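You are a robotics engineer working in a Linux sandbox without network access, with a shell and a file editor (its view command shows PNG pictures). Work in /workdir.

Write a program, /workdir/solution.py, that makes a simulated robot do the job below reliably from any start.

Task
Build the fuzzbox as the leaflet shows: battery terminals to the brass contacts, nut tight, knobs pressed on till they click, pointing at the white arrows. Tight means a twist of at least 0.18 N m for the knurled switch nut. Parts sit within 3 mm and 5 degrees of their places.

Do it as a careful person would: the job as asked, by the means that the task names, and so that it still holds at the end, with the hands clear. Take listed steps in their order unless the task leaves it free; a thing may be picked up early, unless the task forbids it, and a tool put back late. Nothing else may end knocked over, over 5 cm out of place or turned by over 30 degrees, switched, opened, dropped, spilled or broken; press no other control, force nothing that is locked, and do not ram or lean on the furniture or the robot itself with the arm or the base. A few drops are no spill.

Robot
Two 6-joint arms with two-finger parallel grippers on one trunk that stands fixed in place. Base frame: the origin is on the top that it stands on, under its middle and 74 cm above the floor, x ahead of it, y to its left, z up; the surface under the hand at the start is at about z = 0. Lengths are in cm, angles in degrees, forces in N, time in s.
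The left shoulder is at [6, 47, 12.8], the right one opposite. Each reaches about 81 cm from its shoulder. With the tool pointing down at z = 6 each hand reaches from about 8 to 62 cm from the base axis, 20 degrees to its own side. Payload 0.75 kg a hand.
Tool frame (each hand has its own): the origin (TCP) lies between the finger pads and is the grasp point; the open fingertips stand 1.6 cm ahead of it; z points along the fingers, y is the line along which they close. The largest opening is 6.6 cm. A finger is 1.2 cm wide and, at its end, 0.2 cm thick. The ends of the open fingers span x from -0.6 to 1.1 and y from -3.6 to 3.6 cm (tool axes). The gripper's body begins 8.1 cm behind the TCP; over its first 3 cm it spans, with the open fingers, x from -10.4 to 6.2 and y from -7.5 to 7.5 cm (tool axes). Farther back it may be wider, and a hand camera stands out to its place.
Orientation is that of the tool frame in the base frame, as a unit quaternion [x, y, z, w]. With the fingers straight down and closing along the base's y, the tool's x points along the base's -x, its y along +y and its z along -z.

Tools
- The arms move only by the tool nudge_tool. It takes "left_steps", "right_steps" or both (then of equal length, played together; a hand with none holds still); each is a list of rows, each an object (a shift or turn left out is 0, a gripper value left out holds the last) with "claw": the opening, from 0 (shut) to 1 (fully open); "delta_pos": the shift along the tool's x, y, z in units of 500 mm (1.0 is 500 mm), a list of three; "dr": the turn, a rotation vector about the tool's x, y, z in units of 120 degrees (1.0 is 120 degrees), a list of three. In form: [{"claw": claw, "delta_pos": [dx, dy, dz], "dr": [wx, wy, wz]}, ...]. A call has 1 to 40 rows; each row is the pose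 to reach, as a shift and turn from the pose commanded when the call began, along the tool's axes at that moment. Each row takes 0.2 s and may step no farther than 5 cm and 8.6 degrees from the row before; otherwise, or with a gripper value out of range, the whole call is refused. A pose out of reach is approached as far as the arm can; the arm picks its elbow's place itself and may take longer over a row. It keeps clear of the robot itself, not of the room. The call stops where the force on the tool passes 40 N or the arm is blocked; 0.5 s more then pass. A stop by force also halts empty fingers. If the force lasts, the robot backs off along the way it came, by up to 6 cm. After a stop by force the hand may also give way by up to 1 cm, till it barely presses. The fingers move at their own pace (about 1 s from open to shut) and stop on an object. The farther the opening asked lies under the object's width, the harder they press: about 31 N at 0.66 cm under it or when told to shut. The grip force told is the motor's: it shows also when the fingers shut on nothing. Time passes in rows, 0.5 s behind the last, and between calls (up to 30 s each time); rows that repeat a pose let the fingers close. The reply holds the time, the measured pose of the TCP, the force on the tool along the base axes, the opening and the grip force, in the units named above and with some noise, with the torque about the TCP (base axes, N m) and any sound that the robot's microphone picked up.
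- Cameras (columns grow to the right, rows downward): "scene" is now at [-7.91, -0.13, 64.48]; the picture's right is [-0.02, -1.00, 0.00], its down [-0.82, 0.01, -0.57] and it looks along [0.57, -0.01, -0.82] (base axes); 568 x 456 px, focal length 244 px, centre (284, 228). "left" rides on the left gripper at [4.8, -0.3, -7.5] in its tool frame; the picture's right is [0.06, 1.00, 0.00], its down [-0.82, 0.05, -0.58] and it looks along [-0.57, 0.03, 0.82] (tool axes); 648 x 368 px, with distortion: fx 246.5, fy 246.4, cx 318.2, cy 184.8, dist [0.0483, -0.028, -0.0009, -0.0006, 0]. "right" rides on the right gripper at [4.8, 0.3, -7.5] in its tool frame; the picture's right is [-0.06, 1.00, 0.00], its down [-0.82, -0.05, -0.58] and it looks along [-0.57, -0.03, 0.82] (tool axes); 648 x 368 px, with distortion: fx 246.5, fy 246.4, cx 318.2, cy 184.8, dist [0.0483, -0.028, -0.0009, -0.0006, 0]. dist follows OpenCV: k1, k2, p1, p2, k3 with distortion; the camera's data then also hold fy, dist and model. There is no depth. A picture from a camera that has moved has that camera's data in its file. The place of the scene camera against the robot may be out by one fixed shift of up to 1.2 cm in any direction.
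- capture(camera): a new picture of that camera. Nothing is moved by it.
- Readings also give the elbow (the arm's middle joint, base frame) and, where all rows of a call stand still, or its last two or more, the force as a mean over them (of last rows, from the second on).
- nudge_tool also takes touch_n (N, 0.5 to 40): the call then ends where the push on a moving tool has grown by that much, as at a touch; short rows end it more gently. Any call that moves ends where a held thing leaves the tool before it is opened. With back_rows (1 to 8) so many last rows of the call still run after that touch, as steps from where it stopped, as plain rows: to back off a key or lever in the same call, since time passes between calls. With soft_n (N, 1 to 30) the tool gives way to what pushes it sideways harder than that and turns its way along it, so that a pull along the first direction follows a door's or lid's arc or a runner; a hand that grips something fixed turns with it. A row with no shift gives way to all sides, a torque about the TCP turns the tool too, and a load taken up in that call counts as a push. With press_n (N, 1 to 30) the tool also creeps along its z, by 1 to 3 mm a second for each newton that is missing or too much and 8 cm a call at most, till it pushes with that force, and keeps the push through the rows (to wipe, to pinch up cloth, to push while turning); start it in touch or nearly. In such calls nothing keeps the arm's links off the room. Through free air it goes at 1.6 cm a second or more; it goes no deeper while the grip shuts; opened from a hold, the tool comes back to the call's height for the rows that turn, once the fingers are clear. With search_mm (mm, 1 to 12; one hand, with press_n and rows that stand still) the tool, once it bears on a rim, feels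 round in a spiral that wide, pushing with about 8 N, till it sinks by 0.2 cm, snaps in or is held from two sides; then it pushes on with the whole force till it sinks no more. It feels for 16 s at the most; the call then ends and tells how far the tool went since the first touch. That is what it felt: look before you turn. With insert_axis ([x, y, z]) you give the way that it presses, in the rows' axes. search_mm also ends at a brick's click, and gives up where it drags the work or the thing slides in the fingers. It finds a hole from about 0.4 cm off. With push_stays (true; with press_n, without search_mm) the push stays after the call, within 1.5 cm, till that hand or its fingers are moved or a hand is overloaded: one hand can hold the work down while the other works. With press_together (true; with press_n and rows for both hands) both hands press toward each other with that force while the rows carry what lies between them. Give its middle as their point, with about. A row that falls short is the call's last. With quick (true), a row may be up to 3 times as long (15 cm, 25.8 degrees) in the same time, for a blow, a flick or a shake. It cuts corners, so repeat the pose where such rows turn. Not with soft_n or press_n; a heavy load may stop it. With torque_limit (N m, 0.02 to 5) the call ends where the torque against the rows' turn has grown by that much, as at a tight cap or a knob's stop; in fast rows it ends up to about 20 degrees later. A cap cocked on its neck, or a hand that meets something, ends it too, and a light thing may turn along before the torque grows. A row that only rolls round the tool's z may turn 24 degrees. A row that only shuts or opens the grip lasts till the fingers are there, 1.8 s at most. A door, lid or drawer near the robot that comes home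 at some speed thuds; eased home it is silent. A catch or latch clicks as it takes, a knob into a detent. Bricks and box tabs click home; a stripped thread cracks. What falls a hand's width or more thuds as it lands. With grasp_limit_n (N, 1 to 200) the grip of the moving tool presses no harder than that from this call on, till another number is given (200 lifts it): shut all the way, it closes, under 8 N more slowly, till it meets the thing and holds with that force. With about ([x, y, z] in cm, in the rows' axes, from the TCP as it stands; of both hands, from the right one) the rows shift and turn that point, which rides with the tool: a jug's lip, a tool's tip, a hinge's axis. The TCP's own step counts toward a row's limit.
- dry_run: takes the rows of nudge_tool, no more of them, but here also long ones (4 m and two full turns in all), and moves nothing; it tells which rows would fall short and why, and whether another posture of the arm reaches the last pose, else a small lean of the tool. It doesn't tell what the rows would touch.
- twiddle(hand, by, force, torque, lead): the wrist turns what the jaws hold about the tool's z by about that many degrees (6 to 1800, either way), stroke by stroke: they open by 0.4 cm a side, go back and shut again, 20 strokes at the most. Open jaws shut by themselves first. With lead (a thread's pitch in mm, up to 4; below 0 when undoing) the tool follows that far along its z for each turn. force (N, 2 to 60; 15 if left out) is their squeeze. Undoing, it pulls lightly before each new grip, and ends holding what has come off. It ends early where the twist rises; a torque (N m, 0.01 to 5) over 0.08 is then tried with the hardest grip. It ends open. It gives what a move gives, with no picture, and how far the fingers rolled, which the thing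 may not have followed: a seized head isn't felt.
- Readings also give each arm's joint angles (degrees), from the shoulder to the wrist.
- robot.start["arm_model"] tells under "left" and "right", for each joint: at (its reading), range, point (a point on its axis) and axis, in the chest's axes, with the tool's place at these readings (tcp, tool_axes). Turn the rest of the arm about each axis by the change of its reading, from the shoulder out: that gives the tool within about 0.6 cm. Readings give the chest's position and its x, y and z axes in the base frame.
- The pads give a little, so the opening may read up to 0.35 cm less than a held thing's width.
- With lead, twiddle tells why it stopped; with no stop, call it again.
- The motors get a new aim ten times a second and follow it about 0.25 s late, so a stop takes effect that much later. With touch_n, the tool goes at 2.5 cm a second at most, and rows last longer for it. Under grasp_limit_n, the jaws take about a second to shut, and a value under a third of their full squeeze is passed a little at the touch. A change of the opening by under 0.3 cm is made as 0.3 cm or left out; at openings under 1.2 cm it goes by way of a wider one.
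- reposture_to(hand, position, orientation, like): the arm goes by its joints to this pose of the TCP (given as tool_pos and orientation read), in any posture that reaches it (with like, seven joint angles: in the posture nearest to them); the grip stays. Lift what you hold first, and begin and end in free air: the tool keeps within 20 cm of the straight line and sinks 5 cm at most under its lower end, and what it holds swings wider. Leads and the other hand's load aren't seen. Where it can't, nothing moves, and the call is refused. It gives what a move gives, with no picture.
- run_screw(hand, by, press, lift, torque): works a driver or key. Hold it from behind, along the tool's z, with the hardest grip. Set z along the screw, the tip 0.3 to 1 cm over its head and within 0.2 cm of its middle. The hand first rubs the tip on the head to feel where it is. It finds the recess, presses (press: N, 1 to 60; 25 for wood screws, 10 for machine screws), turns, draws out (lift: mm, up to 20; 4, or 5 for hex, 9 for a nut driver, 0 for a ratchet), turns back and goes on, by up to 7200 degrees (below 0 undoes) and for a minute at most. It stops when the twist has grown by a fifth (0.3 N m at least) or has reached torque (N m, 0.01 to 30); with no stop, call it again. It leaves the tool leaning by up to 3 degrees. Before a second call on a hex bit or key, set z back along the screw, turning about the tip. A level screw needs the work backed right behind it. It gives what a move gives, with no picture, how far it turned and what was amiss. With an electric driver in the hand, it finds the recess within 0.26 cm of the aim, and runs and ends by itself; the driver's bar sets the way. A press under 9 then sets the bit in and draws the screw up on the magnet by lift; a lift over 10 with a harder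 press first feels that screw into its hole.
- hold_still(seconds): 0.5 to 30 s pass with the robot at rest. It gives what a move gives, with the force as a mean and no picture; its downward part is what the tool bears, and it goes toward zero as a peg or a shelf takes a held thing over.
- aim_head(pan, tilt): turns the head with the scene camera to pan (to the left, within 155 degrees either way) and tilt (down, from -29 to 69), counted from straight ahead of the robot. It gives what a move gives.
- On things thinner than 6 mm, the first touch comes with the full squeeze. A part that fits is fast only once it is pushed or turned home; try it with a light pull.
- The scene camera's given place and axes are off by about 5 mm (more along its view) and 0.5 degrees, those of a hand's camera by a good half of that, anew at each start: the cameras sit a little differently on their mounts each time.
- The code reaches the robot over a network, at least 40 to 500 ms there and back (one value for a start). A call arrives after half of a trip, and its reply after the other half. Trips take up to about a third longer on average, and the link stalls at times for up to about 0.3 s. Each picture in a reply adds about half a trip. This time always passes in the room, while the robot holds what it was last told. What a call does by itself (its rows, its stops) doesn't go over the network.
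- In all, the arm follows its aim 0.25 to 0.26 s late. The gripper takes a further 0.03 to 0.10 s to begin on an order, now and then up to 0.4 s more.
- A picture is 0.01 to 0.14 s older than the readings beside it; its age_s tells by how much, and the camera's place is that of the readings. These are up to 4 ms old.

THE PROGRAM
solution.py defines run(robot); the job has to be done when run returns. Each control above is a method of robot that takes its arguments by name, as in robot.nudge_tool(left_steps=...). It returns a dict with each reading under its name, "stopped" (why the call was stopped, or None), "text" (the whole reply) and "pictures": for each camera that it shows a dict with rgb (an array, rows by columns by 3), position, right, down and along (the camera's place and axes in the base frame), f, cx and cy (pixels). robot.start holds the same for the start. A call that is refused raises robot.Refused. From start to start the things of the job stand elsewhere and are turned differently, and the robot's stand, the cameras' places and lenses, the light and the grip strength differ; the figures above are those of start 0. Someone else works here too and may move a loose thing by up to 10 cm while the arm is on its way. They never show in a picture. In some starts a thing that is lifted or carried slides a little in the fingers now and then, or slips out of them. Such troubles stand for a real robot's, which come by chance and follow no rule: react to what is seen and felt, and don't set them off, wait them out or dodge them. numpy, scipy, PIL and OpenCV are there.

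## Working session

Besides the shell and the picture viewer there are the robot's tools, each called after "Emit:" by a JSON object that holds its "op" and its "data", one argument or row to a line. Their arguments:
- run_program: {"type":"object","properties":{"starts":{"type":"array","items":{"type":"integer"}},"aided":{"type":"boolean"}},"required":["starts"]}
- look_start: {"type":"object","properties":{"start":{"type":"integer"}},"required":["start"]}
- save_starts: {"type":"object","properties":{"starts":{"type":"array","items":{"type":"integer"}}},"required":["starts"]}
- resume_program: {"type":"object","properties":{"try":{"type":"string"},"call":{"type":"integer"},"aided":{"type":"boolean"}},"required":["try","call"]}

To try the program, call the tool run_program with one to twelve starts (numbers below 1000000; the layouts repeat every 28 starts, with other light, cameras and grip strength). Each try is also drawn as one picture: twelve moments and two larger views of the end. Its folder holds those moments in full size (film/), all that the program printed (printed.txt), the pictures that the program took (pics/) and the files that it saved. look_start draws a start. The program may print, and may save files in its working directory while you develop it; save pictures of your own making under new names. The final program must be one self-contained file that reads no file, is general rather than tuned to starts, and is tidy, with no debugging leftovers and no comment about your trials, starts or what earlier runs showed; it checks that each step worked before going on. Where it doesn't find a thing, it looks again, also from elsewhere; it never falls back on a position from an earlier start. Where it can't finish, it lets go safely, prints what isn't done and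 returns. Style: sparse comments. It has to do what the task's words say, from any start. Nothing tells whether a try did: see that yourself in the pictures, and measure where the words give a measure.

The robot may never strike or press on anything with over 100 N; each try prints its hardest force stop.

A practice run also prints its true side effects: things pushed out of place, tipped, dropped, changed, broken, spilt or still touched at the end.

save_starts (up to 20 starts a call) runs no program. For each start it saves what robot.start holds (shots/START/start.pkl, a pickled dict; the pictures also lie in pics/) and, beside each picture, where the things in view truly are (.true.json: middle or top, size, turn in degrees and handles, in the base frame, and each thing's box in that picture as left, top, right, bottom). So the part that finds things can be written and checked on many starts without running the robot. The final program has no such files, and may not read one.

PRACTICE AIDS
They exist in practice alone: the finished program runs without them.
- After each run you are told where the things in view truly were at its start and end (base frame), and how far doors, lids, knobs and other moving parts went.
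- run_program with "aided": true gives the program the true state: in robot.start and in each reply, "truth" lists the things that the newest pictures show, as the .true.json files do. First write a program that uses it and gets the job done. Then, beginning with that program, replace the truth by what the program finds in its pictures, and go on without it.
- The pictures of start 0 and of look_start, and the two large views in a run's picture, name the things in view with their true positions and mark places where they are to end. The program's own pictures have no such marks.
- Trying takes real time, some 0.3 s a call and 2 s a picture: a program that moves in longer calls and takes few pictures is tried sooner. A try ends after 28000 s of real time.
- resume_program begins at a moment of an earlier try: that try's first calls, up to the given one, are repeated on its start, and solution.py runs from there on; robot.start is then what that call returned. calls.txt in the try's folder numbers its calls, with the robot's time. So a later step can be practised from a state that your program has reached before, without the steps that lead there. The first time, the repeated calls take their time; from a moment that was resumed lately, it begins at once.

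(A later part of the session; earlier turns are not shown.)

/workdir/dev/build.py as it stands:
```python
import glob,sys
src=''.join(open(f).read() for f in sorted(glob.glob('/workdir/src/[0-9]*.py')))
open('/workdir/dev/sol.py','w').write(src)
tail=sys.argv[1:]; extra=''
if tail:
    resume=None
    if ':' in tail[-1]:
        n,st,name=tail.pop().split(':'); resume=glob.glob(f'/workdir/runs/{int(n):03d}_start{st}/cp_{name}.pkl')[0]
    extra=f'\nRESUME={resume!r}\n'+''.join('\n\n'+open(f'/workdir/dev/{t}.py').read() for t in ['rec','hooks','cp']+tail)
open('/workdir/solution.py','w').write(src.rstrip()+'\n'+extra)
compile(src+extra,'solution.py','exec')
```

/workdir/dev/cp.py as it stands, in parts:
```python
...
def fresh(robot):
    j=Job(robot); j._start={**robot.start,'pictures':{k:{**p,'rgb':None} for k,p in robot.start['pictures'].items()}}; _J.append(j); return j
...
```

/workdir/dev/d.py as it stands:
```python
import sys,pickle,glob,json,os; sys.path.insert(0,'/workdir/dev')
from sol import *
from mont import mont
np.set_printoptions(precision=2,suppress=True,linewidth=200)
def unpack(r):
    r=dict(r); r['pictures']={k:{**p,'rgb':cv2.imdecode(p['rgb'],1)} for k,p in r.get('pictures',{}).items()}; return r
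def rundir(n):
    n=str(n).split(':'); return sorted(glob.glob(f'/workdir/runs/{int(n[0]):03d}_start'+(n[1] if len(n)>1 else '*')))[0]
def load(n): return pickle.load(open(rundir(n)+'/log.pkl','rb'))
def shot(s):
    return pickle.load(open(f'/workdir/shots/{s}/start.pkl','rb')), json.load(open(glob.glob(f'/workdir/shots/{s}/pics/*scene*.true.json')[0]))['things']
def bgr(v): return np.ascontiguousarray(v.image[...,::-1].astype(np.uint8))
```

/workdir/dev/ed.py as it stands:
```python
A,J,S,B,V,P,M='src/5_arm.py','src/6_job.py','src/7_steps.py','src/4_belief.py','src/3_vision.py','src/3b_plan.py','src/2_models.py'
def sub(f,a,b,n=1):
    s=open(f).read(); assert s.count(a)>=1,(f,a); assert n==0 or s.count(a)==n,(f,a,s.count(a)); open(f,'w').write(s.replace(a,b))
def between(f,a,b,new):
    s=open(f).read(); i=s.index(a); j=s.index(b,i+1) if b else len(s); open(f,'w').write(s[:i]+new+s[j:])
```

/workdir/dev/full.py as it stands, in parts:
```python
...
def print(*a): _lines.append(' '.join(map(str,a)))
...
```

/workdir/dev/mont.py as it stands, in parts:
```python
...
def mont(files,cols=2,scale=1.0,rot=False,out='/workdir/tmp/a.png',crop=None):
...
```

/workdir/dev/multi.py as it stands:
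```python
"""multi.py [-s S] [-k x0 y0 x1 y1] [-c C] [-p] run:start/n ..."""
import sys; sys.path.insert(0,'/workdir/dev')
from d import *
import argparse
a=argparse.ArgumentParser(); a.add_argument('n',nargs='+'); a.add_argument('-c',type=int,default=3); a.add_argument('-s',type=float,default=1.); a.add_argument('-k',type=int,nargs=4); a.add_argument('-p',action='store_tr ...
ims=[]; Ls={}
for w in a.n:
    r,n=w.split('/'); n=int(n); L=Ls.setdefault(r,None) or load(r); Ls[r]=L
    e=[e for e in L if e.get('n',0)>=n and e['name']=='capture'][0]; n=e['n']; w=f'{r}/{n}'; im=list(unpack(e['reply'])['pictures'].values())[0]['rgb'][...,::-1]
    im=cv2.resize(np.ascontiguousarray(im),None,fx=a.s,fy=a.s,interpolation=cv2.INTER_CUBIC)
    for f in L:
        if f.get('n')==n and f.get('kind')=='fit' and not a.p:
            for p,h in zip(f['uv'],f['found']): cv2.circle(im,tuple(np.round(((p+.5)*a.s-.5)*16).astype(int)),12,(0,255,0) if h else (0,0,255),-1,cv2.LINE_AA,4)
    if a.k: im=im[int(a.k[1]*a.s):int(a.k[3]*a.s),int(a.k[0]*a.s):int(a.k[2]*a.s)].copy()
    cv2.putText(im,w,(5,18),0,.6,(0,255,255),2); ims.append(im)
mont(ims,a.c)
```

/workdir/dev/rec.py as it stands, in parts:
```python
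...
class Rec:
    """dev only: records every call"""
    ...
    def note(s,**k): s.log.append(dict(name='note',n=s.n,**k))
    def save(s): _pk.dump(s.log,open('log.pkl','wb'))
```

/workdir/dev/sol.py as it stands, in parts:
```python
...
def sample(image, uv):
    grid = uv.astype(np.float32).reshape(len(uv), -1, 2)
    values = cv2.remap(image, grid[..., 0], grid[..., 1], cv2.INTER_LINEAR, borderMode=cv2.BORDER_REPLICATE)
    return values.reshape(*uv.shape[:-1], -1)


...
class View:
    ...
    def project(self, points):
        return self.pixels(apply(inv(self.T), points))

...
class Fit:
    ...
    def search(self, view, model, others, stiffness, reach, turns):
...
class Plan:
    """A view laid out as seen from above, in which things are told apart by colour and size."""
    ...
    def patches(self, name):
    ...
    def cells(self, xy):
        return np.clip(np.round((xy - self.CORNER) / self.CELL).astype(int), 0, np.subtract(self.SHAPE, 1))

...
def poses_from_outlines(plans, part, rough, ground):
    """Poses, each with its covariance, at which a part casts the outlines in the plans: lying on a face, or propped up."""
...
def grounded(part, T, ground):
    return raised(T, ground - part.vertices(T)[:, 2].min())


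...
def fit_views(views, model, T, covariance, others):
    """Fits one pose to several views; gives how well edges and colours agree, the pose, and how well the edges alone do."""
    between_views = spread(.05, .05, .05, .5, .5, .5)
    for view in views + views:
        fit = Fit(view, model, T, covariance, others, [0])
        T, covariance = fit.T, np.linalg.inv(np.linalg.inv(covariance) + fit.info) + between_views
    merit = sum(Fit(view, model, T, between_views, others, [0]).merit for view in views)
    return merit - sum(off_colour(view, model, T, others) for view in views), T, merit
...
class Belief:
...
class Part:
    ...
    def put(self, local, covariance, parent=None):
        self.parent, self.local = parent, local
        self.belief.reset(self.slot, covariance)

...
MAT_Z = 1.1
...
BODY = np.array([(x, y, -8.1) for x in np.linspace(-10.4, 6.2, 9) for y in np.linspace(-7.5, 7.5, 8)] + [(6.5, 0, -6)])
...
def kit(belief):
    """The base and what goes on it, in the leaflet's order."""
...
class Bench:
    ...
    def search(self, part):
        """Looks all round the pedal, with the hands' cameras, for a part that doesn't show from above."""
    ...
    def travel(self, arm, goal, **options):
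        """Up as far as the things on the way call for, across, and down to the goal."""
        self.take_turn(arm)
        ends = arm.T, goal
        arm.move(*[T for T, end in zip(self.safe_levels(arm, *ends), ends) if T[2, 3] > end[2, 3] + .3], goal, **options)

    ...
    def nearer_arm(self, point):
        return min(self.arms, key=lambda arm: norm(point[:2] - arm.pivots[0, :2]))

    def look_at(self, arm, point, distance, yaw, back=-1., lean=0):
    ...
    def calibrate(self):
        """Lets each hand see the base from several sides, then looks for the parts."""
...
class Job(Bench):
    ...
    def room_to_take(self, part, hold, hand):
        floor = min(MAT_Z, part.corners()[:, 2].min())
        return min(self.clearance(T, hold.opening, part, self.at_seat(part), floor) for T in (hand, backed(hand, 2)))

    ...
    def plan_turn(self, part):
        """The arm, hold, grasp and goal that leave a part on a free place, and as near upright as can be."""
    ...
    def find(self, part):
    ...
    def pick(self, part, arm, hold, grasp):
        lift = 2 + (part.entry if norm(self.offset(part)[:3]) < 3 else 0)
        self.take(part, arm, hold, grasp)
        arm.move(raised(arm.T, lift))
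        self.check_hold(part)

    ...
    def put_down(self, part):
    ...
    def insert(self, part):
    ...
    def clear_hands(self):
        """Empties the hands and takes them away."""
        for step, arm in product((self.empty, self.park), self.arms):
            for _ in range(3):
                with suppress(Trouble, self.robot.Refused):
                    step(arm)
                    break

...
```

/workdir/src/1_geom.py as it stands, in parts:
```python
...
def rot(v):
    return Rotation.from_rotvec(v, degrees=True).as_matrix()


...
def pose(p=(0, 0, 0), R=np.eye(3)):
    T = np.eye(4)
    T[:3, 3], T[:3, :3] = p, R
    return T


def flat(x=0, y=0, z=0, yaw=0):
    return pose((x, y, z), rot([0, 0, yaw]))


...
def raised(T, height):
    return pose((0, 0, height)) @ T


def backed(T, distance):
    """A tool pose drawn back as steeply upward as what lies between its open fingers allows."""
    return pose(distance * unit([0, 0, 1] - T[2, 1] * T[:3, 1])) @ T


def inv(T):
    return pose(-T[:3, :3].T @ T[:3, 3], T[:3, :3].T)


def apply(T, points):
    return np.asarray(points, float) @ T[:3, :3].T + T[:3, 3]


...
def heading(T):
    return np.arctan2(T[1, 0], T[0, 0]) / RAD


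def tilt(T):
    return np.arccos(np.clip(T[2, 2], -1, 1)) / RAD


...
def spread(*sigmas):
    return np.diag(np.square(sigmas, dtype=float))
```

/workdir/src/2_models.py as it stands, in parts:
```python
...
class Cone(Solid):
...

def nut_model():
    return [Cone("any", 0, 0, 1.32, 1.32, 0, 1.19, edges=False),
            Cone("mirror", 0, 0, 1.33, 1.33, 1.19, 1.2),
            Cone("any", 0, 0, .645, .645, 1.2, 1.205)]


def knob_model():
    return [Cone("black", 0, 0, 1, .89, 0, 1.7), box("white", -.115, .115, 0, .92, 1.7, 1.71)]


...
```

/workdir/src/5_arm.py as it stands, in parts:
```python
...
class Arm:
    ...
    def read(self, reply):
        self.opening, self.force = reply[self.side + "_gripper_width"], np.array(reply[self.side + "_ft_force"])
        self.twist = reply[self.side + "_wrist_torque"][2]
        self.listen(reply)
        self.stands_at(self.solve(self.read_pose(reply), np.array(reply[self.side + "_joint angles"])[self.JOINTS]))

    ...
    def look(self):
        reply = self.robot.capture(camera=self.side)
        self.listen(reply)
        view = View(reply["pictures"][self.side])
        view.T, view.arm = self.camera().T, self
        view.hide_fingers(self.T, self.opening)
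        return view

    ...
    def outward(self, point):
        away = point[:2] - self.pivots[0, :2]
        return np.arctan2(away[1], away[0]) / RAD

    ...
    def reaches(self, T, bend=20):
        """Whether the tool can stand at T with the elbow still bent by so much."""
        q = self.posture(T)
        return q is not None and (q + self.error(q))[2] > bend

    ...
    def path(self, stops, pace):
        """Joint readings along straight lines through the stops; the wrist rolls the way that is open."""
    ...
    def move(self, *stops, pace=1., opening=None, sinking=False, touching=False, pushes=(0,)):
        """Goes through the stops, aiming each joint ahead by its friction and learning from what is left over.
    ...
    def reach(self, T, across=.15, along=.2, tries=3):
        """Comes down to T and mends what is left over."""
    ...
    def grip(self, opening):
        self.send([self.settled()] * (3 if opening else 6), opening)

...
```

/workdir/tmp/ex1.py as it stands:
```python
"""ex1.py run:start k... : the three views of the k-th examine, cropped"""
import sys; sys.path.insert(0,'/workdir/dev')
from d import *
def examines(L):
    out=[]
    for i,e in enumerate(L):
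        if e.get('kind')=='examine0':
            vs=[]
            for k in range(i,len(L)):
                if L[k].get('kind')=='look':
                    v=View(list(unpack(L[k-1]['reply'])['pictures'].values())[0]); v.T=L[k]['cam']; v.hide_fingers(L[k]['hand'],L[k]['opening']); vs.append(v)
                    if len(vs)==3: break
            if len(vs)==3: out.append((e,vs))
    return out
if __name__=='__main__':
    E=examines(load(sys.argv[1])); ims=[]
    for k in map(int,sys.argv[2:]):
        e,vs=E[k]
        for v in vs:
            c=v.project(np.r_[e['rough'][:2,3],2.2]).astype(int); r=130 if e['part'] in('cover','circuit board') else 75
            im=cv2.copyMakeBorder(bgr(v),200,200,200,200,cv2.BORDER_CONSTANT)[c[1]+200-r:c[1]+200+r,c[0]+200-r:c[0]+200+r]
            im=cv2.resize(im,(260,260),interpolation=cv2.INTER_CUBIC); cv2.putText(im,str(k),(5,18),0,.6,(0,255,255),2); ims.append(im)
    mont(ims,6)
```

```bash
cd /workdir && grep -n -E "trouble|EXAMINE|CHECKP" runs/051_start17/dev.txt | cut -c1-120 | tail -16; python3 - <<'E'
import sys; sys.path.insert(0,'dev')
from d import *
for r in ('51:17','51:21','51:12'):
    L=load(r); print(r,[e['n'] for e in L if e['name']=='capture' and e['args']['camera']=='scene'])
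E
```

```text
283:CHECKPOINT tight call 226 base [22.    3.92  1.32] -93.3
301:trouble: injected: the held thing left the tool
362:CHECKPOINT k0 call 280 base [22.02  4.09  1.24] -93.3
416:CHECKPOINT k1 call 316 base [22.03  4.07  1.2 ] -93.5
433:trouble: the knob is not where it was
451:EXAMINE knob False [23.8  -3.55 -0.46] yaw 73 up [-0.    0.66 -0.75]
452:trouble: the knob is not where it was
467:trouble: the knob is not where it was
485:EXAMINE knob False [ 20.22 -12.92   1.39] yaw -86 up [-0.    1.   -0.01]
486:trouble: the knob is not where it was
501:trouble: the knob is not where it was
519:EXAMINE knob False [ 24.02 -20.92   1.56] yaw -96 up [ 0.    1.   -0.07]
520:trouble: the knob is not where it was
535:trouble: the knob is not where it was
553:EXAMINE knob False [24.09 -3.48  2.25] yaw -92 up [0.   1.   0.01]
554:trouble: the knob is not where it was
51:17 [6, 25, 244, 318, 333, 353, 366, 386, 399, 419, 432]
51:21 [6, 25, 101, 145, 157, 161, 174, 178, 190, 194]
51:12 [6, 25, 43, 54, 58, 68, 112, 116, 141, 167, 224, 262, 299]
```

```bash
cd /workdir && python3 dev/multi.py -s 2.4 -k 180 130 400 300 -c 3 -p 51:17/318 51:21/145 51:12/43 && cp tmp/a.png tmp/b.png; python3 tmp/ex1.py 51:12 0 1 2; sed -n 417,432p runs/051_start17/dev.txt | cut -c1-120
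```

```text
[317] t=535.5 R  [ 27. -35.  20.] y30 err [-0.04  0.04  0.16] [-0.1 -0.2  0. ] f [2.7 2.5 0.4] w 3.3   
[319] t=539.8 L  [22.94  2.88 14.7 ] y0 err [-0.1   0.09 -0.05] [-0.   0.2 -0.3] f [-2.6  7.2 -2. ] w 0.0   
[320] L grip 6.6 -> 6.57 f [-0.9 -0.6 -0.6]  
  [321] left cover ok  n=184 sh=0.92 su=1.2 [ 0.12 -0.11 -0.01 -0.08 -0.09  0.1 ]
  [321] left knob BAD n=16 sh=0.33 su=4.1 [  0.24   0.41   0.66  -6.63  -7.52 -14.98]
[322] t=544.8 L  [22.44  3.74 14.7 ] y60 err [-0.13 -0.08 -0.16] [-0.2 -0.1  0.1] f [ 3.2 -8.2  1. ] w 6.57   
  [323] left cover ok  n=185 sh=0.89 su=1.5 [ 0.12 -0.03  0.06 -0.03 -0.39  0.06]
  [323] left knob BAD n=13 sh=0.29 su=4.3 [ 0.43  0.68  0.89 -7.16  3.12 13.25]
[324] t=550.2 L  [22.44  2.01 14.7 ] y-60 err [ 0.    0.01 -0.03] [ 0.1  0.  -0.1] f [-1.3  3.4  0.7] w 6.57   
  [325] left cover ok  n=160 sh=0.88 su=0.9 [-0.   -0.03  0.04  0.03  0.02 -0.19]
  [325] left knob BAD n=15 sh=0.31 su=4.3 [ -0.36   0.61   0.7   -8.12  -3.56 -14.63]
[326] t=552.9 L  [32.48  3.19 19.2 ] y-59 err [ 0.06 -0.04 -0.04] [-0.  -0.1 -0.2] f [-6.4  9.9 -4.5] w 6.57   
[328] t=556.7 L  [27. 35. 20.] y-30 err [-0.09  0.09  0.09] [-0.   0.1 -0.2] f [ 3.3 -2.9  1.7] w 6.57   
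[329] t=559.9 R  [ 21.35 -11.76   9.8 ] y34 err [0.2  0.12 0.26] [ 0.5  0.1 -0. ] f [-1.3 -3.4  0. ] w 3.3   
[330] R grip 6.6 -> 6.6 f [-0.2  1.2 -0.1]  
  [331] right knob BAD n=8 sh=0.17 su=4.1 [ -0.93  -0.51  -0.05   0.02   0.1  -21.47]
```

View /workdir/tmp/b.png

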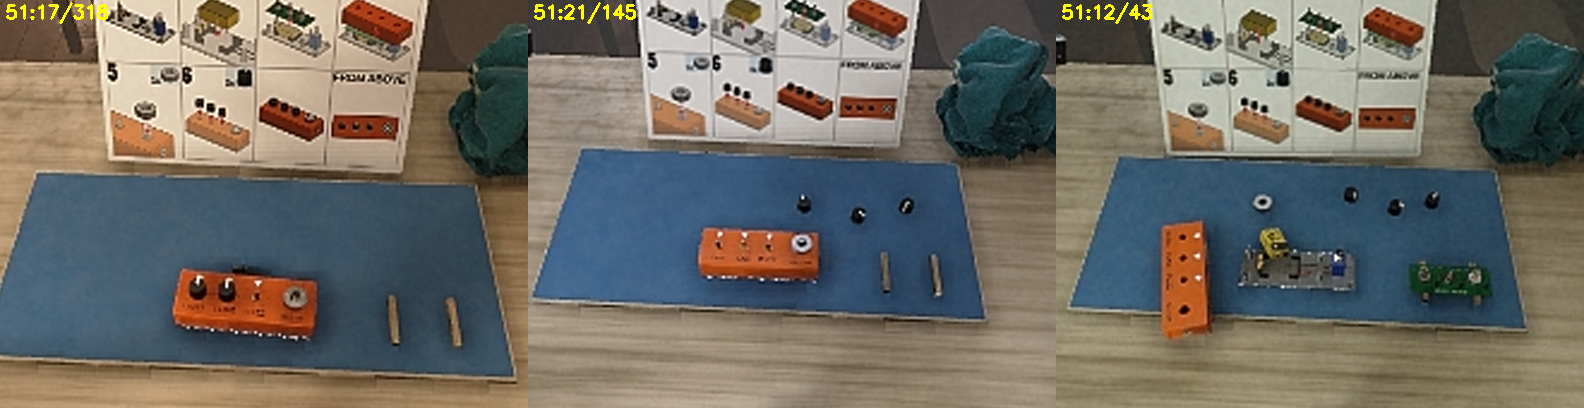

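View /workdir/tmp/a.png

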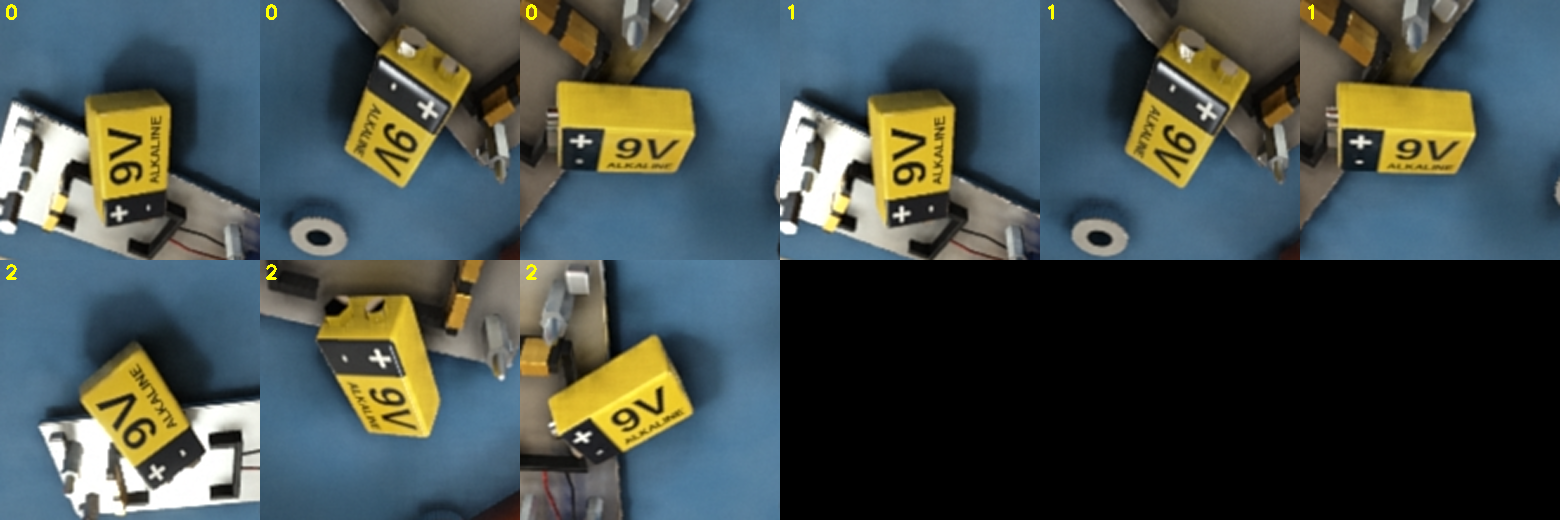

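```bash
cd /workdir && python3 dev/build.py && cat > tmp/ex4.py <<'E'
import sys,time; sys.path.insert(0,'/workdir/tmp')
from ex1 import *
parts=kit(Belief())
r,k=sys.argv[1].split('/'); e,vs=examines(load(r))[int(k)]
part=parts[e['idx']]; others=[(p.model,T) for p,T in zip(parts,e['all']) if T is not None and p is not part]
rough=flat(*e['rough'][:2,3],2.2,heading(e['rough'])); g=MAT_Z if rough[0,3]>13 else 0
print('rough',rough[:3,3])
plans=[Plan(v,2.2) for v in vs]
P=poses_from_outlines(plans,part,rough,g)
F=[fit_views(vs,part.model,T,C,others) for T,C in P]
for (T,C),f in zip(P,F): print(T[:3,3],'up',T[2,:3],'yaw %4.0f'%heading(T),'-> %4.0f %4.0f'%(f[0],f[2]),f[1][:3,3],f[1][2,:3])
ims=[]
for pl,v in zip(plans,vs):
    c=pl.cells(rough[:2,3]); cells=np.moveaxis(np.indices(pl.SHAPE),0,-1); pts=np.dstack([pl.CORNER+pl.CELL*cells,np.full(pl.SHAPE,pl.level)])
    im=np.ascontiguousarray(sample(v.image,v.project(pts))[...,::-1].astype(np.uint8))
    m=np.zeros(pl.SHAPE,np.uint8)
    for cc in pl.patches(part.name): m[tuple(cc.T)]=1
    R=int(part.size[0]*3+18); im,m=[cv2.resize(a[max(0,c[0]-R):c[0]+R,c[1]-R:c[1]+R],(400,400),interpolation=cv2.INTER_NEAREST) for a in (im,m)]
    cv2.drawContours(im,cv2.findContours(m,cv2.RETR_LIST,cv2.CHAIN_APPROX_NONE)[0],-1,(255,0,255),1); ims.append(im)
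mont(ims,3)
E
python3 tmp/ex4.py 51:12/0
```

```text
rough [31.76  7.82  2.2 ]
[31.52  7.46  1.1 ] up [0. 0. 1.] yaw -172 -> -188  -55 [31.22  7.23  0.84] [-0.01 -0.03  1.  ]
[31.52  7.46  2.85] up [ 0.  0. -1.] yaw -172 -> -147  -23 [31.51  7.61  2.99] [ 0.05 -0.03 -1.  ]
[31.17  7.41  2.85] up [-0.  0. -1.] yaw    8 -> -181  -36 [30.1   7.81  2.93] [-0. -0. -1.]
[31.17  7.41  1.1 ] up [0. 0. 1.] yaw    8 -> -168  -47 [30.22  7.52  0.89] [ 0.09 -0.01  1.  ]
[31.47  6.94  2.4 ] up [0. 1. 0.] yaw -175 -> -220  -67 [32.36  6.55  2.56] [-0.03  1.    0.03]
[31.33  8.6   2.4 ] up [ 0. -1. -0.] yaw -175 -> -131  -28 [30.51  8.08  2.33] [ 0.02 -1.   -0.04]
[30.99  8.57  2.4 ] up [-0.  1. -0.] yaw    5 -> -113  -29 [30.37  8.04  2.18] [-0.    1.   -0.01]
[31.12  6.91  2.4 ] up [ 0. -1.  0.] yaw    5 -> -118  -24 [30.55  6.67  2.23] [ 0.01 -1.   -0.03]
[31.53  7.03  1.61] up [-0.35  0.74  0.58] yaw -165 -> -151  -28 [31.95  7.23  1.42] [-0.37  0.73  0.58]
[30.84  8.2   2.58] up [-0.35 -0.74 -0.58] yaw -165 -> -154  -34 [31.28  8.77  2.88] [-0.36 -0.79 -0.5 ]
[30.52  8.12  2.46] up [ 0.35  0.74 -0.58] yaw   15 -> -199  -39 [31.28  8.29  3.06] [ 0.37  0.81 -0.45]
[31.21  6.94  1.49] up [ 0.35 -0.74  0.58] yaw   15 -> -107   -8 [31.39  6.51  1.11] [ 0.36 -0.87  0.33]
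[31.61  6.85  2.42] up [-0.25  0.9  -0.36] yaw -147 -> -114  -18 [31.89  7.28  2.01] [-0.06  0.91 -0.42]
[30.9   8.24  1.81] up [-0.25 -0.9   0.36] yaw -147 -> -114  -29 [31.26  8.57  1.8 ] [-0.15 -0.94  0.32]
[30.62  8.06  1.73] up [0.25 0.9  0.36] yaw   33 ->  -92   -7 [30.24  8.26  2.17] [0.04 0.99 0.12]
[31.32  6.67  2.33] up [ 0.25 -0.9  -0.36] yaw   33 -> -137  -20 [30.96  6.36  2.7 ] [ 0.08 -0.94 -0.32]
```

View /workdir/tmp/a.png

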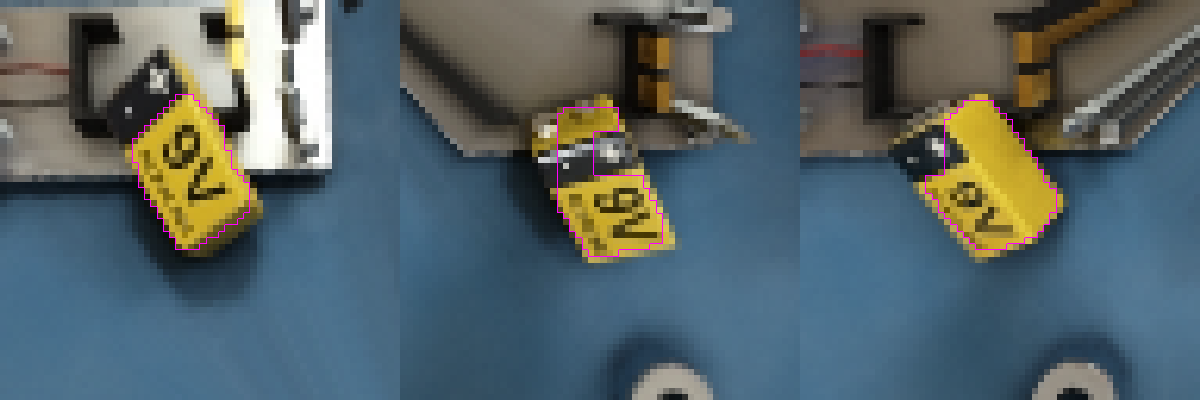

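```bash
cd /workdir && python3 - <<'E'
import glob,re
n=0
for f in sorted(glob.glob('runs/*/dev.txt')):
    L=open(f).read().split('\n'); last=None; k=0
    full=any('CHECKPOINT a' in l for l in L); n+=full
    for l in L:
        m=re.search(r'hold (\w+)',l)
        if m: last=m.group(1)
        if re.search(r'grip 0.0 -> [1-9]',l): k+=1
        if l.startswith('trouble') and ('left the tool' in l or 'slipped' in l) and 'inject' not in l: print(f[5:-8],last,'grasp#',k,l[9:50])
print(n,'full runs')
E
```

```text
024_start12 knob grasp# 17 stopped in row 7 (left hand): the held th
024_start2 nut grasp# 12 stopped in row 3 (right hand): the held t
025_start18 cover grasp# 3 stopped in row 1 (left hand): the held th
025_start18 cover grasp# 4 stopped in row 5 (left hand): the held th
036_start5 cover grasp# 1 stopped in row 8 (left hand): the held th
039_start5 cover grasp# 2 stopped in row 2 (left hand): the held th
041_start5 cover grasp# 0 stopped in row 5 (left hand): the held th
041_start5 cover grasp# 0 stopped in row 18 (left hand): the held t
051_start12 battery grasp# 7 stopped in row 2 (right hand): the held t
051_start15 nut grasp# 5 stopped in row 6 (left hand): the held th
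051_start23 circuit grasp# 2 stopped in row 10 (right hand): the held 
051_start23 circuit grasp# 3 the circuit board has slipped out
48 full runs
```

```bash
cd /workdir && cat > dev/x14.py <<'E'
def run(robot):
    robot=Rec(robot)
    try:
        j=fresh(robot); j.calibrate()
        def views(part,T):
            part.put(T,spread(.3,.3,.3,5,5,5))
            robot.note(kind='examine0',part=part.name,idx=j.parts.index(part),rough=T,all=[None if p.local is None else p.T for p in j.parts])
            mid=np.r_[apply(T,(0,0,part.size[2]/2))[:2],2.2]; arm=j.nearer_arm(mid); d=6+.7*part.size[0]
            for turn in (-100,100,0): j.look_at(arm,mid,d,arm.outward(mid)+turn,d/4-2.8,22)
            j.look_at(arm,mid,3.2,arm.outward(mid)+40,-.3); j.look_at(arm,mid,3.2,arm.outward(mid)-50,-.3)
        def roll(part,by):
            hold=part.spare_holds[0]; best=None
            T=part.T
            for yaw in (0,180):
              for lean in hold.leans:
                grasp=hold.grasp(yaw,lean); here=T@grasp
                mid=apply(T,(0,0,part.size[2]/2))
                goal=grounded(part,pose(mid,rot(by*T[:3,0]))@pose(-mid)@T,MAT_Z)
                h=min(apply(X,BODY)[:,2].min() for X in (here,goal@grasp))
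                if min(tilt(here),tilt(goal@grasp))>120 and j.room_to_take(part,hold,here)>.2:
                  for arm in j.arms:
                    if all(arm.reaches(X) for X in (here,goal@grasp,raised(here,6),raised(goal@grasp,6))) and (best is None or h>best[0]): best=(h,arm,grasp,goal)
            print('ROLL',part.name,best and best[0])
            if not best: return None
            _,arm,grasp,goal=best
            j.pick(part,arm,hold,grasp); part.origin=goal; j.put_down(part); return goal
        for part,turns,yaw in ((j.knobs[0],1,0),(j.nut,1,0),(j.knobs[2],1,180)):
            try:
                j.find(part); arm=j.nearer_arm(part.T[:3,3])
                for extra in (0,40,-40,80,-80):
                    part.put(flat(*part.T[:3,3],arm.outward(part.T[:3,3])+90+yaw+extra),spread(.1,.1,.05,.3,.3,.3))
                    part_knobs=j.knobs; j.knobs=[]
                    try: goal=roll(part,90) if part is j.nut or yaw==0 else roll(part,-90)
                    finally: j.knobs=part_knobs
                    if goal is not None: break
                if goal is not None: views(part,goal)
            except Trouble as t: print('trouble',t); j.clear_hands()
        j.clear_hands()
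    except Exception:
        import traceback; print(traceback.format_exc())
    finally:
        robot.save(); open('dev.txt','w').write('\n'.join(_lines)+'\n')
        _bi.print('; '.join(l[:60] for l in _lines if l.startswith(('trouble','Trace','ROLL'))))
E
python3 - <<'E'
import sys; sys.path.insert(0,'dev')
from ed import *
between(M,'def nut_model','def knob_model','''def nut_model():
    return [Cone("any", 0, 0, 1.32, 1.32, .26, 1.19, edges=False),
            Cone("any", 0, 0, .93, .93, 0, .25, edges=False),
            Cone("mirror", 0, 0, 1.33, 1.33, 1.19, 1.2), Cone("any", 0, 0, .645, .645, 1.2, 1.205),
            Cone("mirror", 0, 0, 1.33, 1.33, .25, .26),
            Cone("mirror", 0, 0, .92, .92, -.002, 0, edges=False), Cone("any", 0, 0, .645, .645, -.005, -.002)]


''')
sub(M,'''Cone("any", 0, 0, .93, .93, 0, .25, edges=False),''','''Cone("mirror", 0, 0, .93, .93, 0, .25, edges=False),''')
sub(M,'''            Cone("mirror", 0, 0, 1.33, 1.33, .25, .26),
            Cone("mirror", 0, 0, .92, .92, -.002, 0, edges=False), Cone("any", 0, 0, .645, .645, -.005, -.002)]''','''            Cone("mirror", 0, 0, 1.33, 1.33, .25, .26), Cone("any", 0, 0, .645, .645, -.005, 0)]''')
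E
python3 dev/build.py full x14
```

```text
(no output)
```

Emit:
{"op": "run_program", "data": {
  "starts": [3,8]
}}

```text
start 3: the program ran to its end; ended at 111 s after 59 calls; force stops 0; side effects: none; picture: runs/052_start3/film.png
truly, at the start (base frame, cm): yellow pedal battery middle [34.8, 23.9, 2.0], turned -5.0 degrees; fuzz circuit board middle [26.5, -17.0, 3.6], turned -90.0 degrees; orange pedal cover middle [36.8, 31.0, 2.8], turned 7.0 degrees; knurled switch nut middle [42.3, 11.8, 1.7], turned 36.0 degrees; black pedal knob middle [43.3, -5.4, 2.0], turned -110.0 degrees; black pedal knob middle [38.3, -10.2, 2.0], turned 147.0 degrees; black pedal knob middle [41.5, -14.6, 2.0], turned 125.0 degrees; pedal base middle [27.5, 4.0, 4.1], turned -90.0 degrees; pedal parts board middle [34.0, 4.0, 1.1], turned -90.0 degrees; fuzzbox leaflet middle [58.5, 4.0, 13.3], turned -90.0 degrees; teal t-shirt middle [59.2, -34.8, 4.4], its own corners (two of the hem, then the upper outer ends) [[49.8, -35.6, 0.3], [60.2, -32.9, 0.2], [51.1, -47.6, 1.2], [52.3, -28.8, 0.1]], the middle of its top edge [70.2, -38.0, 0.5], 12% lying open
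truly, at the end (base frame, cm): yellow pedal battery middle [34.8, 23.9, 2.0], turned -5.0 degrees; fuzz circuit board middle [26.5, -17.0, 3.6], turned -90.0 degrees; orange pedal cover middle [36.8, 31.0, 2.8], turned 7.0 degrees; knurled switch nut middle [42.3, 11.8, 1.7], turned 36.0 degrees; black pedal knob middle [43.3, -5.4, 2.0], turned -110.0 degrees; black pedal knob middle [38.3, -10.2, 2.0], turned 147.0 degrees; black pedal knob middle [41.5, -14.6, 2.0], turned 51.0 degrees; teal t-shirt middle [59.2, -34.6, 4.2], its own corners (two of the hem, then the upper outer ends) [[49.8, -35.5, 0.3], [60.2, -32.9, 0.2], [51.2, -47.7, 1.2], [52.3, -28.8, 0.1]], the middle of its top edge [70.2, -38.0, 0.5], 12% lying open; pedal base middle [27.5, 4.0, 4.1], turned -90.0 degrees; pedal parts board middle [34.0, 4.0, 1.1], turned -90.0 degrees
ROLL knob None; ROLL knob None; ROLL knob None; ROLL knob None; ROLL knob None; ROLL nut None; ROLL nut None; ROLL nut None; ROLL nut None; ROLL nut None; ROLL knob None; ROLL knob None; ROLL knob None; ROLL knob None; ROLL knob 1.8357714162270313

start 8: the program ran to its end; ended at 139 s after 62 calls; force stops 0; side effects: none; picture: runs/052_start8/film.png
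truly, at the start (base frame, cm): yellow pedal battery middle [37.7, 28.4, 2.0], turned 34.0 degrees; fuzz circuit board middle [26.5, -17.0, 3.6], turned -90.0 degrees; orange pedal cover middle [27.3, 18.5, 2.8], turned 172.0 degrees; knurled switch nut middle [42.1, 11.7, 1.7], turned 25.0 degrees; black pedal knob middle [40.1, -3.9, 2.0], turned -25.0 degrees; black pedal knob middle [37.5, -7.8, 2.0], turned -105.0 degrees; black pedal knob middle [41.5, -13.9, 2.0], turned -71.0 degrees; pedal base middle [27.5, 4.0, 4.1], turned -90.0 degrees; pedal parts board middle [34.0, 4.0, 1.1], turned -90.0 degrees; fuzzbox leaflet middle [59.0, 1.8, 13.3], turned -90.0 degrees
truly, at the end (base frame, cm): yellow pedal battery middle [37.7, 28.4, 2.0], turned 34.0 degrees; fuzz circuit board middle [26.5, -17.0, 3.6], turned -90.0 degrees; orange pedal cover middle [27.3, 18.5, 2.8], turned 172.0 degrees; knurled switch nut middle [42.1, 11.7, 1.7], turned 25.0 degrees; black pedal knob middle [39.9, -4.1, 2.0], turned 63.0 degrees; black pedal knob middle [37.5, -7.8, 2.0], turned -105.0 degrees; black pedal knob middle [35.2, -11.3, 2.0], turned -65.0 degrees; teal t-shirt middle [59.2, -34.7, 4.4], its own corners (two of the hem, then the upper outer ends) [[49.8, -35.5, 0.3], [60.2, -32.9, 0.2], [51.1, -47.6, 1.2], [52.3, -28.8, 0.1]], the middle of its top edge [70.2, -37.9, 0.5], 12% lying open; pedal base middle [27.5, 4.0, 4.1], turned -90.0 degrees; pedal parts board middle [34.0, 4.0, 1.1], turned -90.0 degrees
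ROLL knob None; ROLL knob None; ROLL knob None; ROLL knob None; ROLL knob 1.8357714162270309; ROLL nut None; ROLL nut None; ROLL nut None; ROLL nut None; ROLL nut None; ROLL knob None; ROLL knob None; ROLL knob None; ROLL knob None; ROLL knob 1.8357714162270309; trouble the knob is not where it was
```

```bash
cd /workdir && cat > tmp/ex5.py <<'E'
"""ex5.py run:start/k ... : all looks after the k-th examine note, cropped tightly"""
import sys; sys.path.insert(0,'/workdir/dev')
from d import *
ims=[]
for a in sys.argv[1:]:
    r,k=a.split('/'); L=load(r); i=[i for i,e in enumerate(L) if e.get('kind')=='examine0'][int(k)]; e=L[i]
    for k in [k for k in range(i,len(L)) if L[k].get('kind')=='look'][:5]:
        v=View(list(unpack(L[k-1]['reply'])['pictures'].values())[0]); v.T=L[k]['cam']
        c=v.project(np.r_[e['rough'][:2,3],2.2]).astype(int); R=55
        im=cv2.copyMakeBorder(bgr(v),200,200,200,200,cv2.BORDER_CONSTANT)[c[1]+200-R:c[1]+200+R,c[0]+200-R:c[0]+200+R]
        im=cv2.resize(np.clip(255*(im/255)**.7,0,255).astype(np.uint8),(300,300),interpolation=cv2.INTER_CUBIC); cv2.putText(im,a,(5,18),0,.5,(0,255,255),1); ims.append(im)
mont(ims,5)
E
python3 tmp/ex5.py 52:3/0 52:8/0
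```

```text
(no output)
```

View /workdir/tmp/a.png

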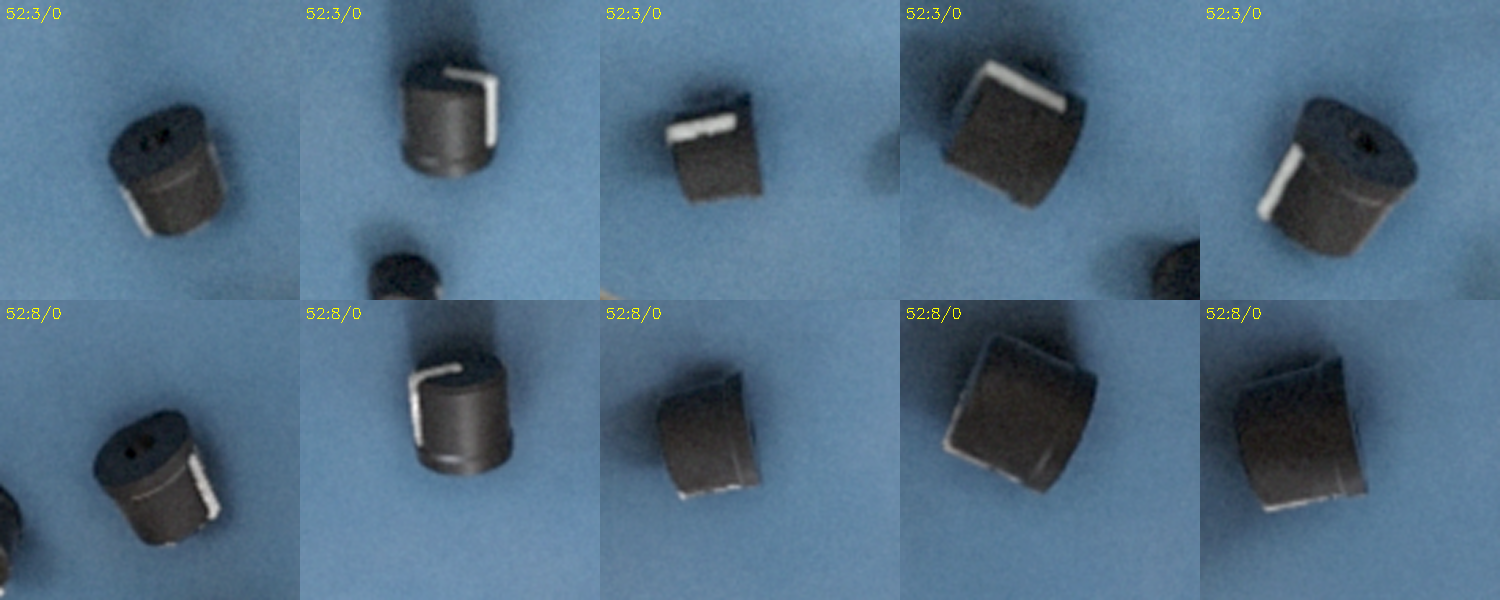

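```bash
cd /workdir && python3 - <<'E'
s=open('dev/x14.py').read()
i=s.index("        def roll(part,by):"); k=s.index("        j.clear_hands()\n    except Exception")
s=s[:i]+'''        for part in (j.nut,j.knobs[0]):
            try:
                j.find(part); arm=j.nearer_arm(part.T[:3,3]); F=pose((0,0,part.size[2]),rot([180,0,0]))
                knobs=j.knobs; T=part.T; plan=None
                for extra in (0,40,-40,80):
                    part.put(flat(*T[:3,3],arm.outward(T[:3,3])+90+extra)@F,spread(.1,.1,.05,.3,.3,.3))
                    plan=j.plan_turn(part)
                    if plan: break
                for _ in range(2):
                    if not plan: break
                    arm,hold,grasp,goal=plan; here=part.T@grasp
                    j.travel(arm,backed(here,3),opening=hold.opening); arm.reach(backed(here,1.1)); arm.reach(here); arm.look()
                    held=inv(arm.T)@part.T; arm.grip(0); part.put(held,np.zeros((6,6)),arm); part.hold=hold; arm.move(raised(arm.T,2)); arm.look()
                    part.origin=goal; j.put_down(part); views(part,grounded(part,goal,MAT_Z))
                    plan=j.plan_turn(part)
            except Trouble as t: print('trouble',t); j.clear_hands()
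'''+s[k:]
s=s.replace("'ROLL'","'TURN'")
open('dev/x15.py','w').write(s)
E
python3 dev/build.py full x15
```

```text
(no output)
```

Emit:
{"op": "run_program", "data": {
  "starts": [3,9]
}}

```text
start 3: the program ran to its end; ended at 160 s after 85 calls; force stops 0; side effects: none; picture: runs/053_start3/film.png
truly, at the start (base frame, cm): yellow pedal battery middle [34.8, 23.9, 2.0], turned -5.0 degrees; fuzz circuit board middle [26.5, -17.0, 3.6], turned -90.0 degrees; orange pedal cover middle [36.8, 31.0, 2.8], turned 7.0 degrees; knurled switch nut middle [42.3, 11.8, 1.7], turned 36.0 degrees; black pedal knob middle [43.3, -5.4, 2.0], turned -110.0 degrees; black pedal knob middle [38.3, -10.2, 2.0], turned 147.0 degrees; black pedal knob middle [41.5, -14.6, 2.0], turned 125.0 degrees; pedal base middle [27.5, 4.0, 4.1], turned -90.0 degrees; pedal parts board middle [34.0, 4.0, 1.1], turned -90.0 degrees; fuzzbox leaflet middle [58.5, 4.0, 13.3], turned -90.0 degrees; teal t-shirt middle [59.2, -34.8, 4.4], its own corners (two of the hem, then the upper outer ends) [[49.8, -35.6, 0.3], [60.2, -32.9, 0.2], [51.1, -47.6, 1.2], [52.3, -28.8, 0.1]], the middle of its top edge [70.2, -38.0, 0.5], 12% lying open
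truly, at the end (base frame, cm): yellow pedal battery middle [34.8, 23.9, 2.0], turned -5.0 degrees; fuzz circuit board middle [26.5, -17.0, 3.6], turned -90.0 degrees; orange pedal cover middle [36.8, 31.0, 2.8], turned 7.0 degrees; knurled switch nut middle [42.3, 11.8, 1.7], turned 36.0 degrees; black pedal knob middle [38.3, 1.9, 2.0], turned 179.0 degrees; black pedal knob middle [38.3, -10.2, 2.0], turned 147.0 degrees; black pedal knob middle [41.5, -14.6, 2.0], turned 125.0 degrees; teal t-shirt middle [59.2, -34.8, 4.4], its own corners (two of the hem, then the upper outer ends) [[49.8, -35.6, 0.3], [60.2, -32.9, 0.2], [51.1, -47.6, 1.2], [52.3, -28.8, 0.1]], the middle of its top edge [70.2, -38.0, 0.5], 12% lying open; pedal base middle [27.5, 4.0, 4.1], turned -90.0 degrees; pedal parts board middle [34.0, 4.0, 1.1], turned -90.0 degrees
TURN nut none; TURN nut none; TURN nut none; TURN nut none; TURN kno r w2 28>28 t180>180 goal [40.   -2.    2.81]; TURN kno r w2 28>48 t180>104 goal [38.    1.18  2.41]; TURN kno l w2 40>49 t104>15 goal [39.81  4.11  1.36]

start 9: the program ran to its end; ended at 161 s after 85 calls; force stops 0; side effects: none; picture: runs/053_start9/film.png
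truly, at the start (base frame, cm): yellow pedal battery middle [39.3, 27.8, 2.0], turned -36.0 degrees; fuzz circuit board middle [26.5, -17.0, 3.6], turned -90.0 degrees; orange pedal cover middle [27.5, 24.5, 2.8], turned -94.0 degrees; knurled switch nut middle [37.4, 21.8, 1.7], turned 117.0 degrees; black pedal knob middle [37.5, -2.0, 2.0], turned -65.0 degrees; black pedal knob middle [34.8, -6.1, 2.0], turned -87.0 degrees; black pedal knob middle [37.9, -11.7, 2.0], turned 77.0 degrees; pedal base middle [27.5, 4.0, 4.1], turned -90.0 degrees; pedal parts board middle [34.0, 4.0, 1.1], turned -90.0 degrees; fuzzbox leaflet middle [59.7, 2.8, 13.3], turned -88.0 degrees; teal t-shirt middle [59.2, -34.8, 4.4], its own corners (two of the hem, then the upper outer ends) [[49.8, -35.6, 0.3], [60.2, -32.9, 0.2], [51.1, -47.6, 1.2], [52.3, -28.8, 0.1]], the middle of its top edge [70.2, -38.0, 0.5], 12% lying open
truly, at the end (base frame, cm): yellow pedal battery middle [39.3, 27.8, 2.0], turned -36.0 degrees; fuzz circuit board middle [26.5, -17.0, 3.6], turned -90.0 degrees; orange pedal cover middle [27.5, 24.5, 2.8], turned -94.0 degrees; knurled switch nut middle [37.4, 21.8, 1.7], turned 117.0 degrees; black pedal knob middle [38.5, 4.2, 2.0], turned -59.0 degrees; black pedal knob middle [34.8, -6.1, 2.0], turned -87.0 degrees; black pedal knob middle [37.9, -11.7, 2.0], turned 77.0 degrees; teal t-shirt middle [59.2, -34.8, 4.4], its own corners (two of the hem, then the upper outer ends) [[49.8, -35.6, 0.3], [60.2, -32.9, 0.2], [51.1, -47.6, 1.2], [52.3, -28.8, 0.1]], the middle of its top edge [70.2, -38.0, 0.5], 12% lying open; pedal base middle [27.5, 4.0, 4.1], turned -90.0 degrees; pedal parts board middle [34.0, 4.0, 1.1], turned -90.0 degrees
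TURN nut none; TURN nut none; TURN nut none; TURN nut none; TURN kno l w2 4>4 t180>180 goal [38.   -0.    2.81]; TURN kno l w2 4>4 t180>180 goal [38.    4.    2.81]; TURN kno l w2 28>48 t180>104 goal [38.    4.82  2.41]
```

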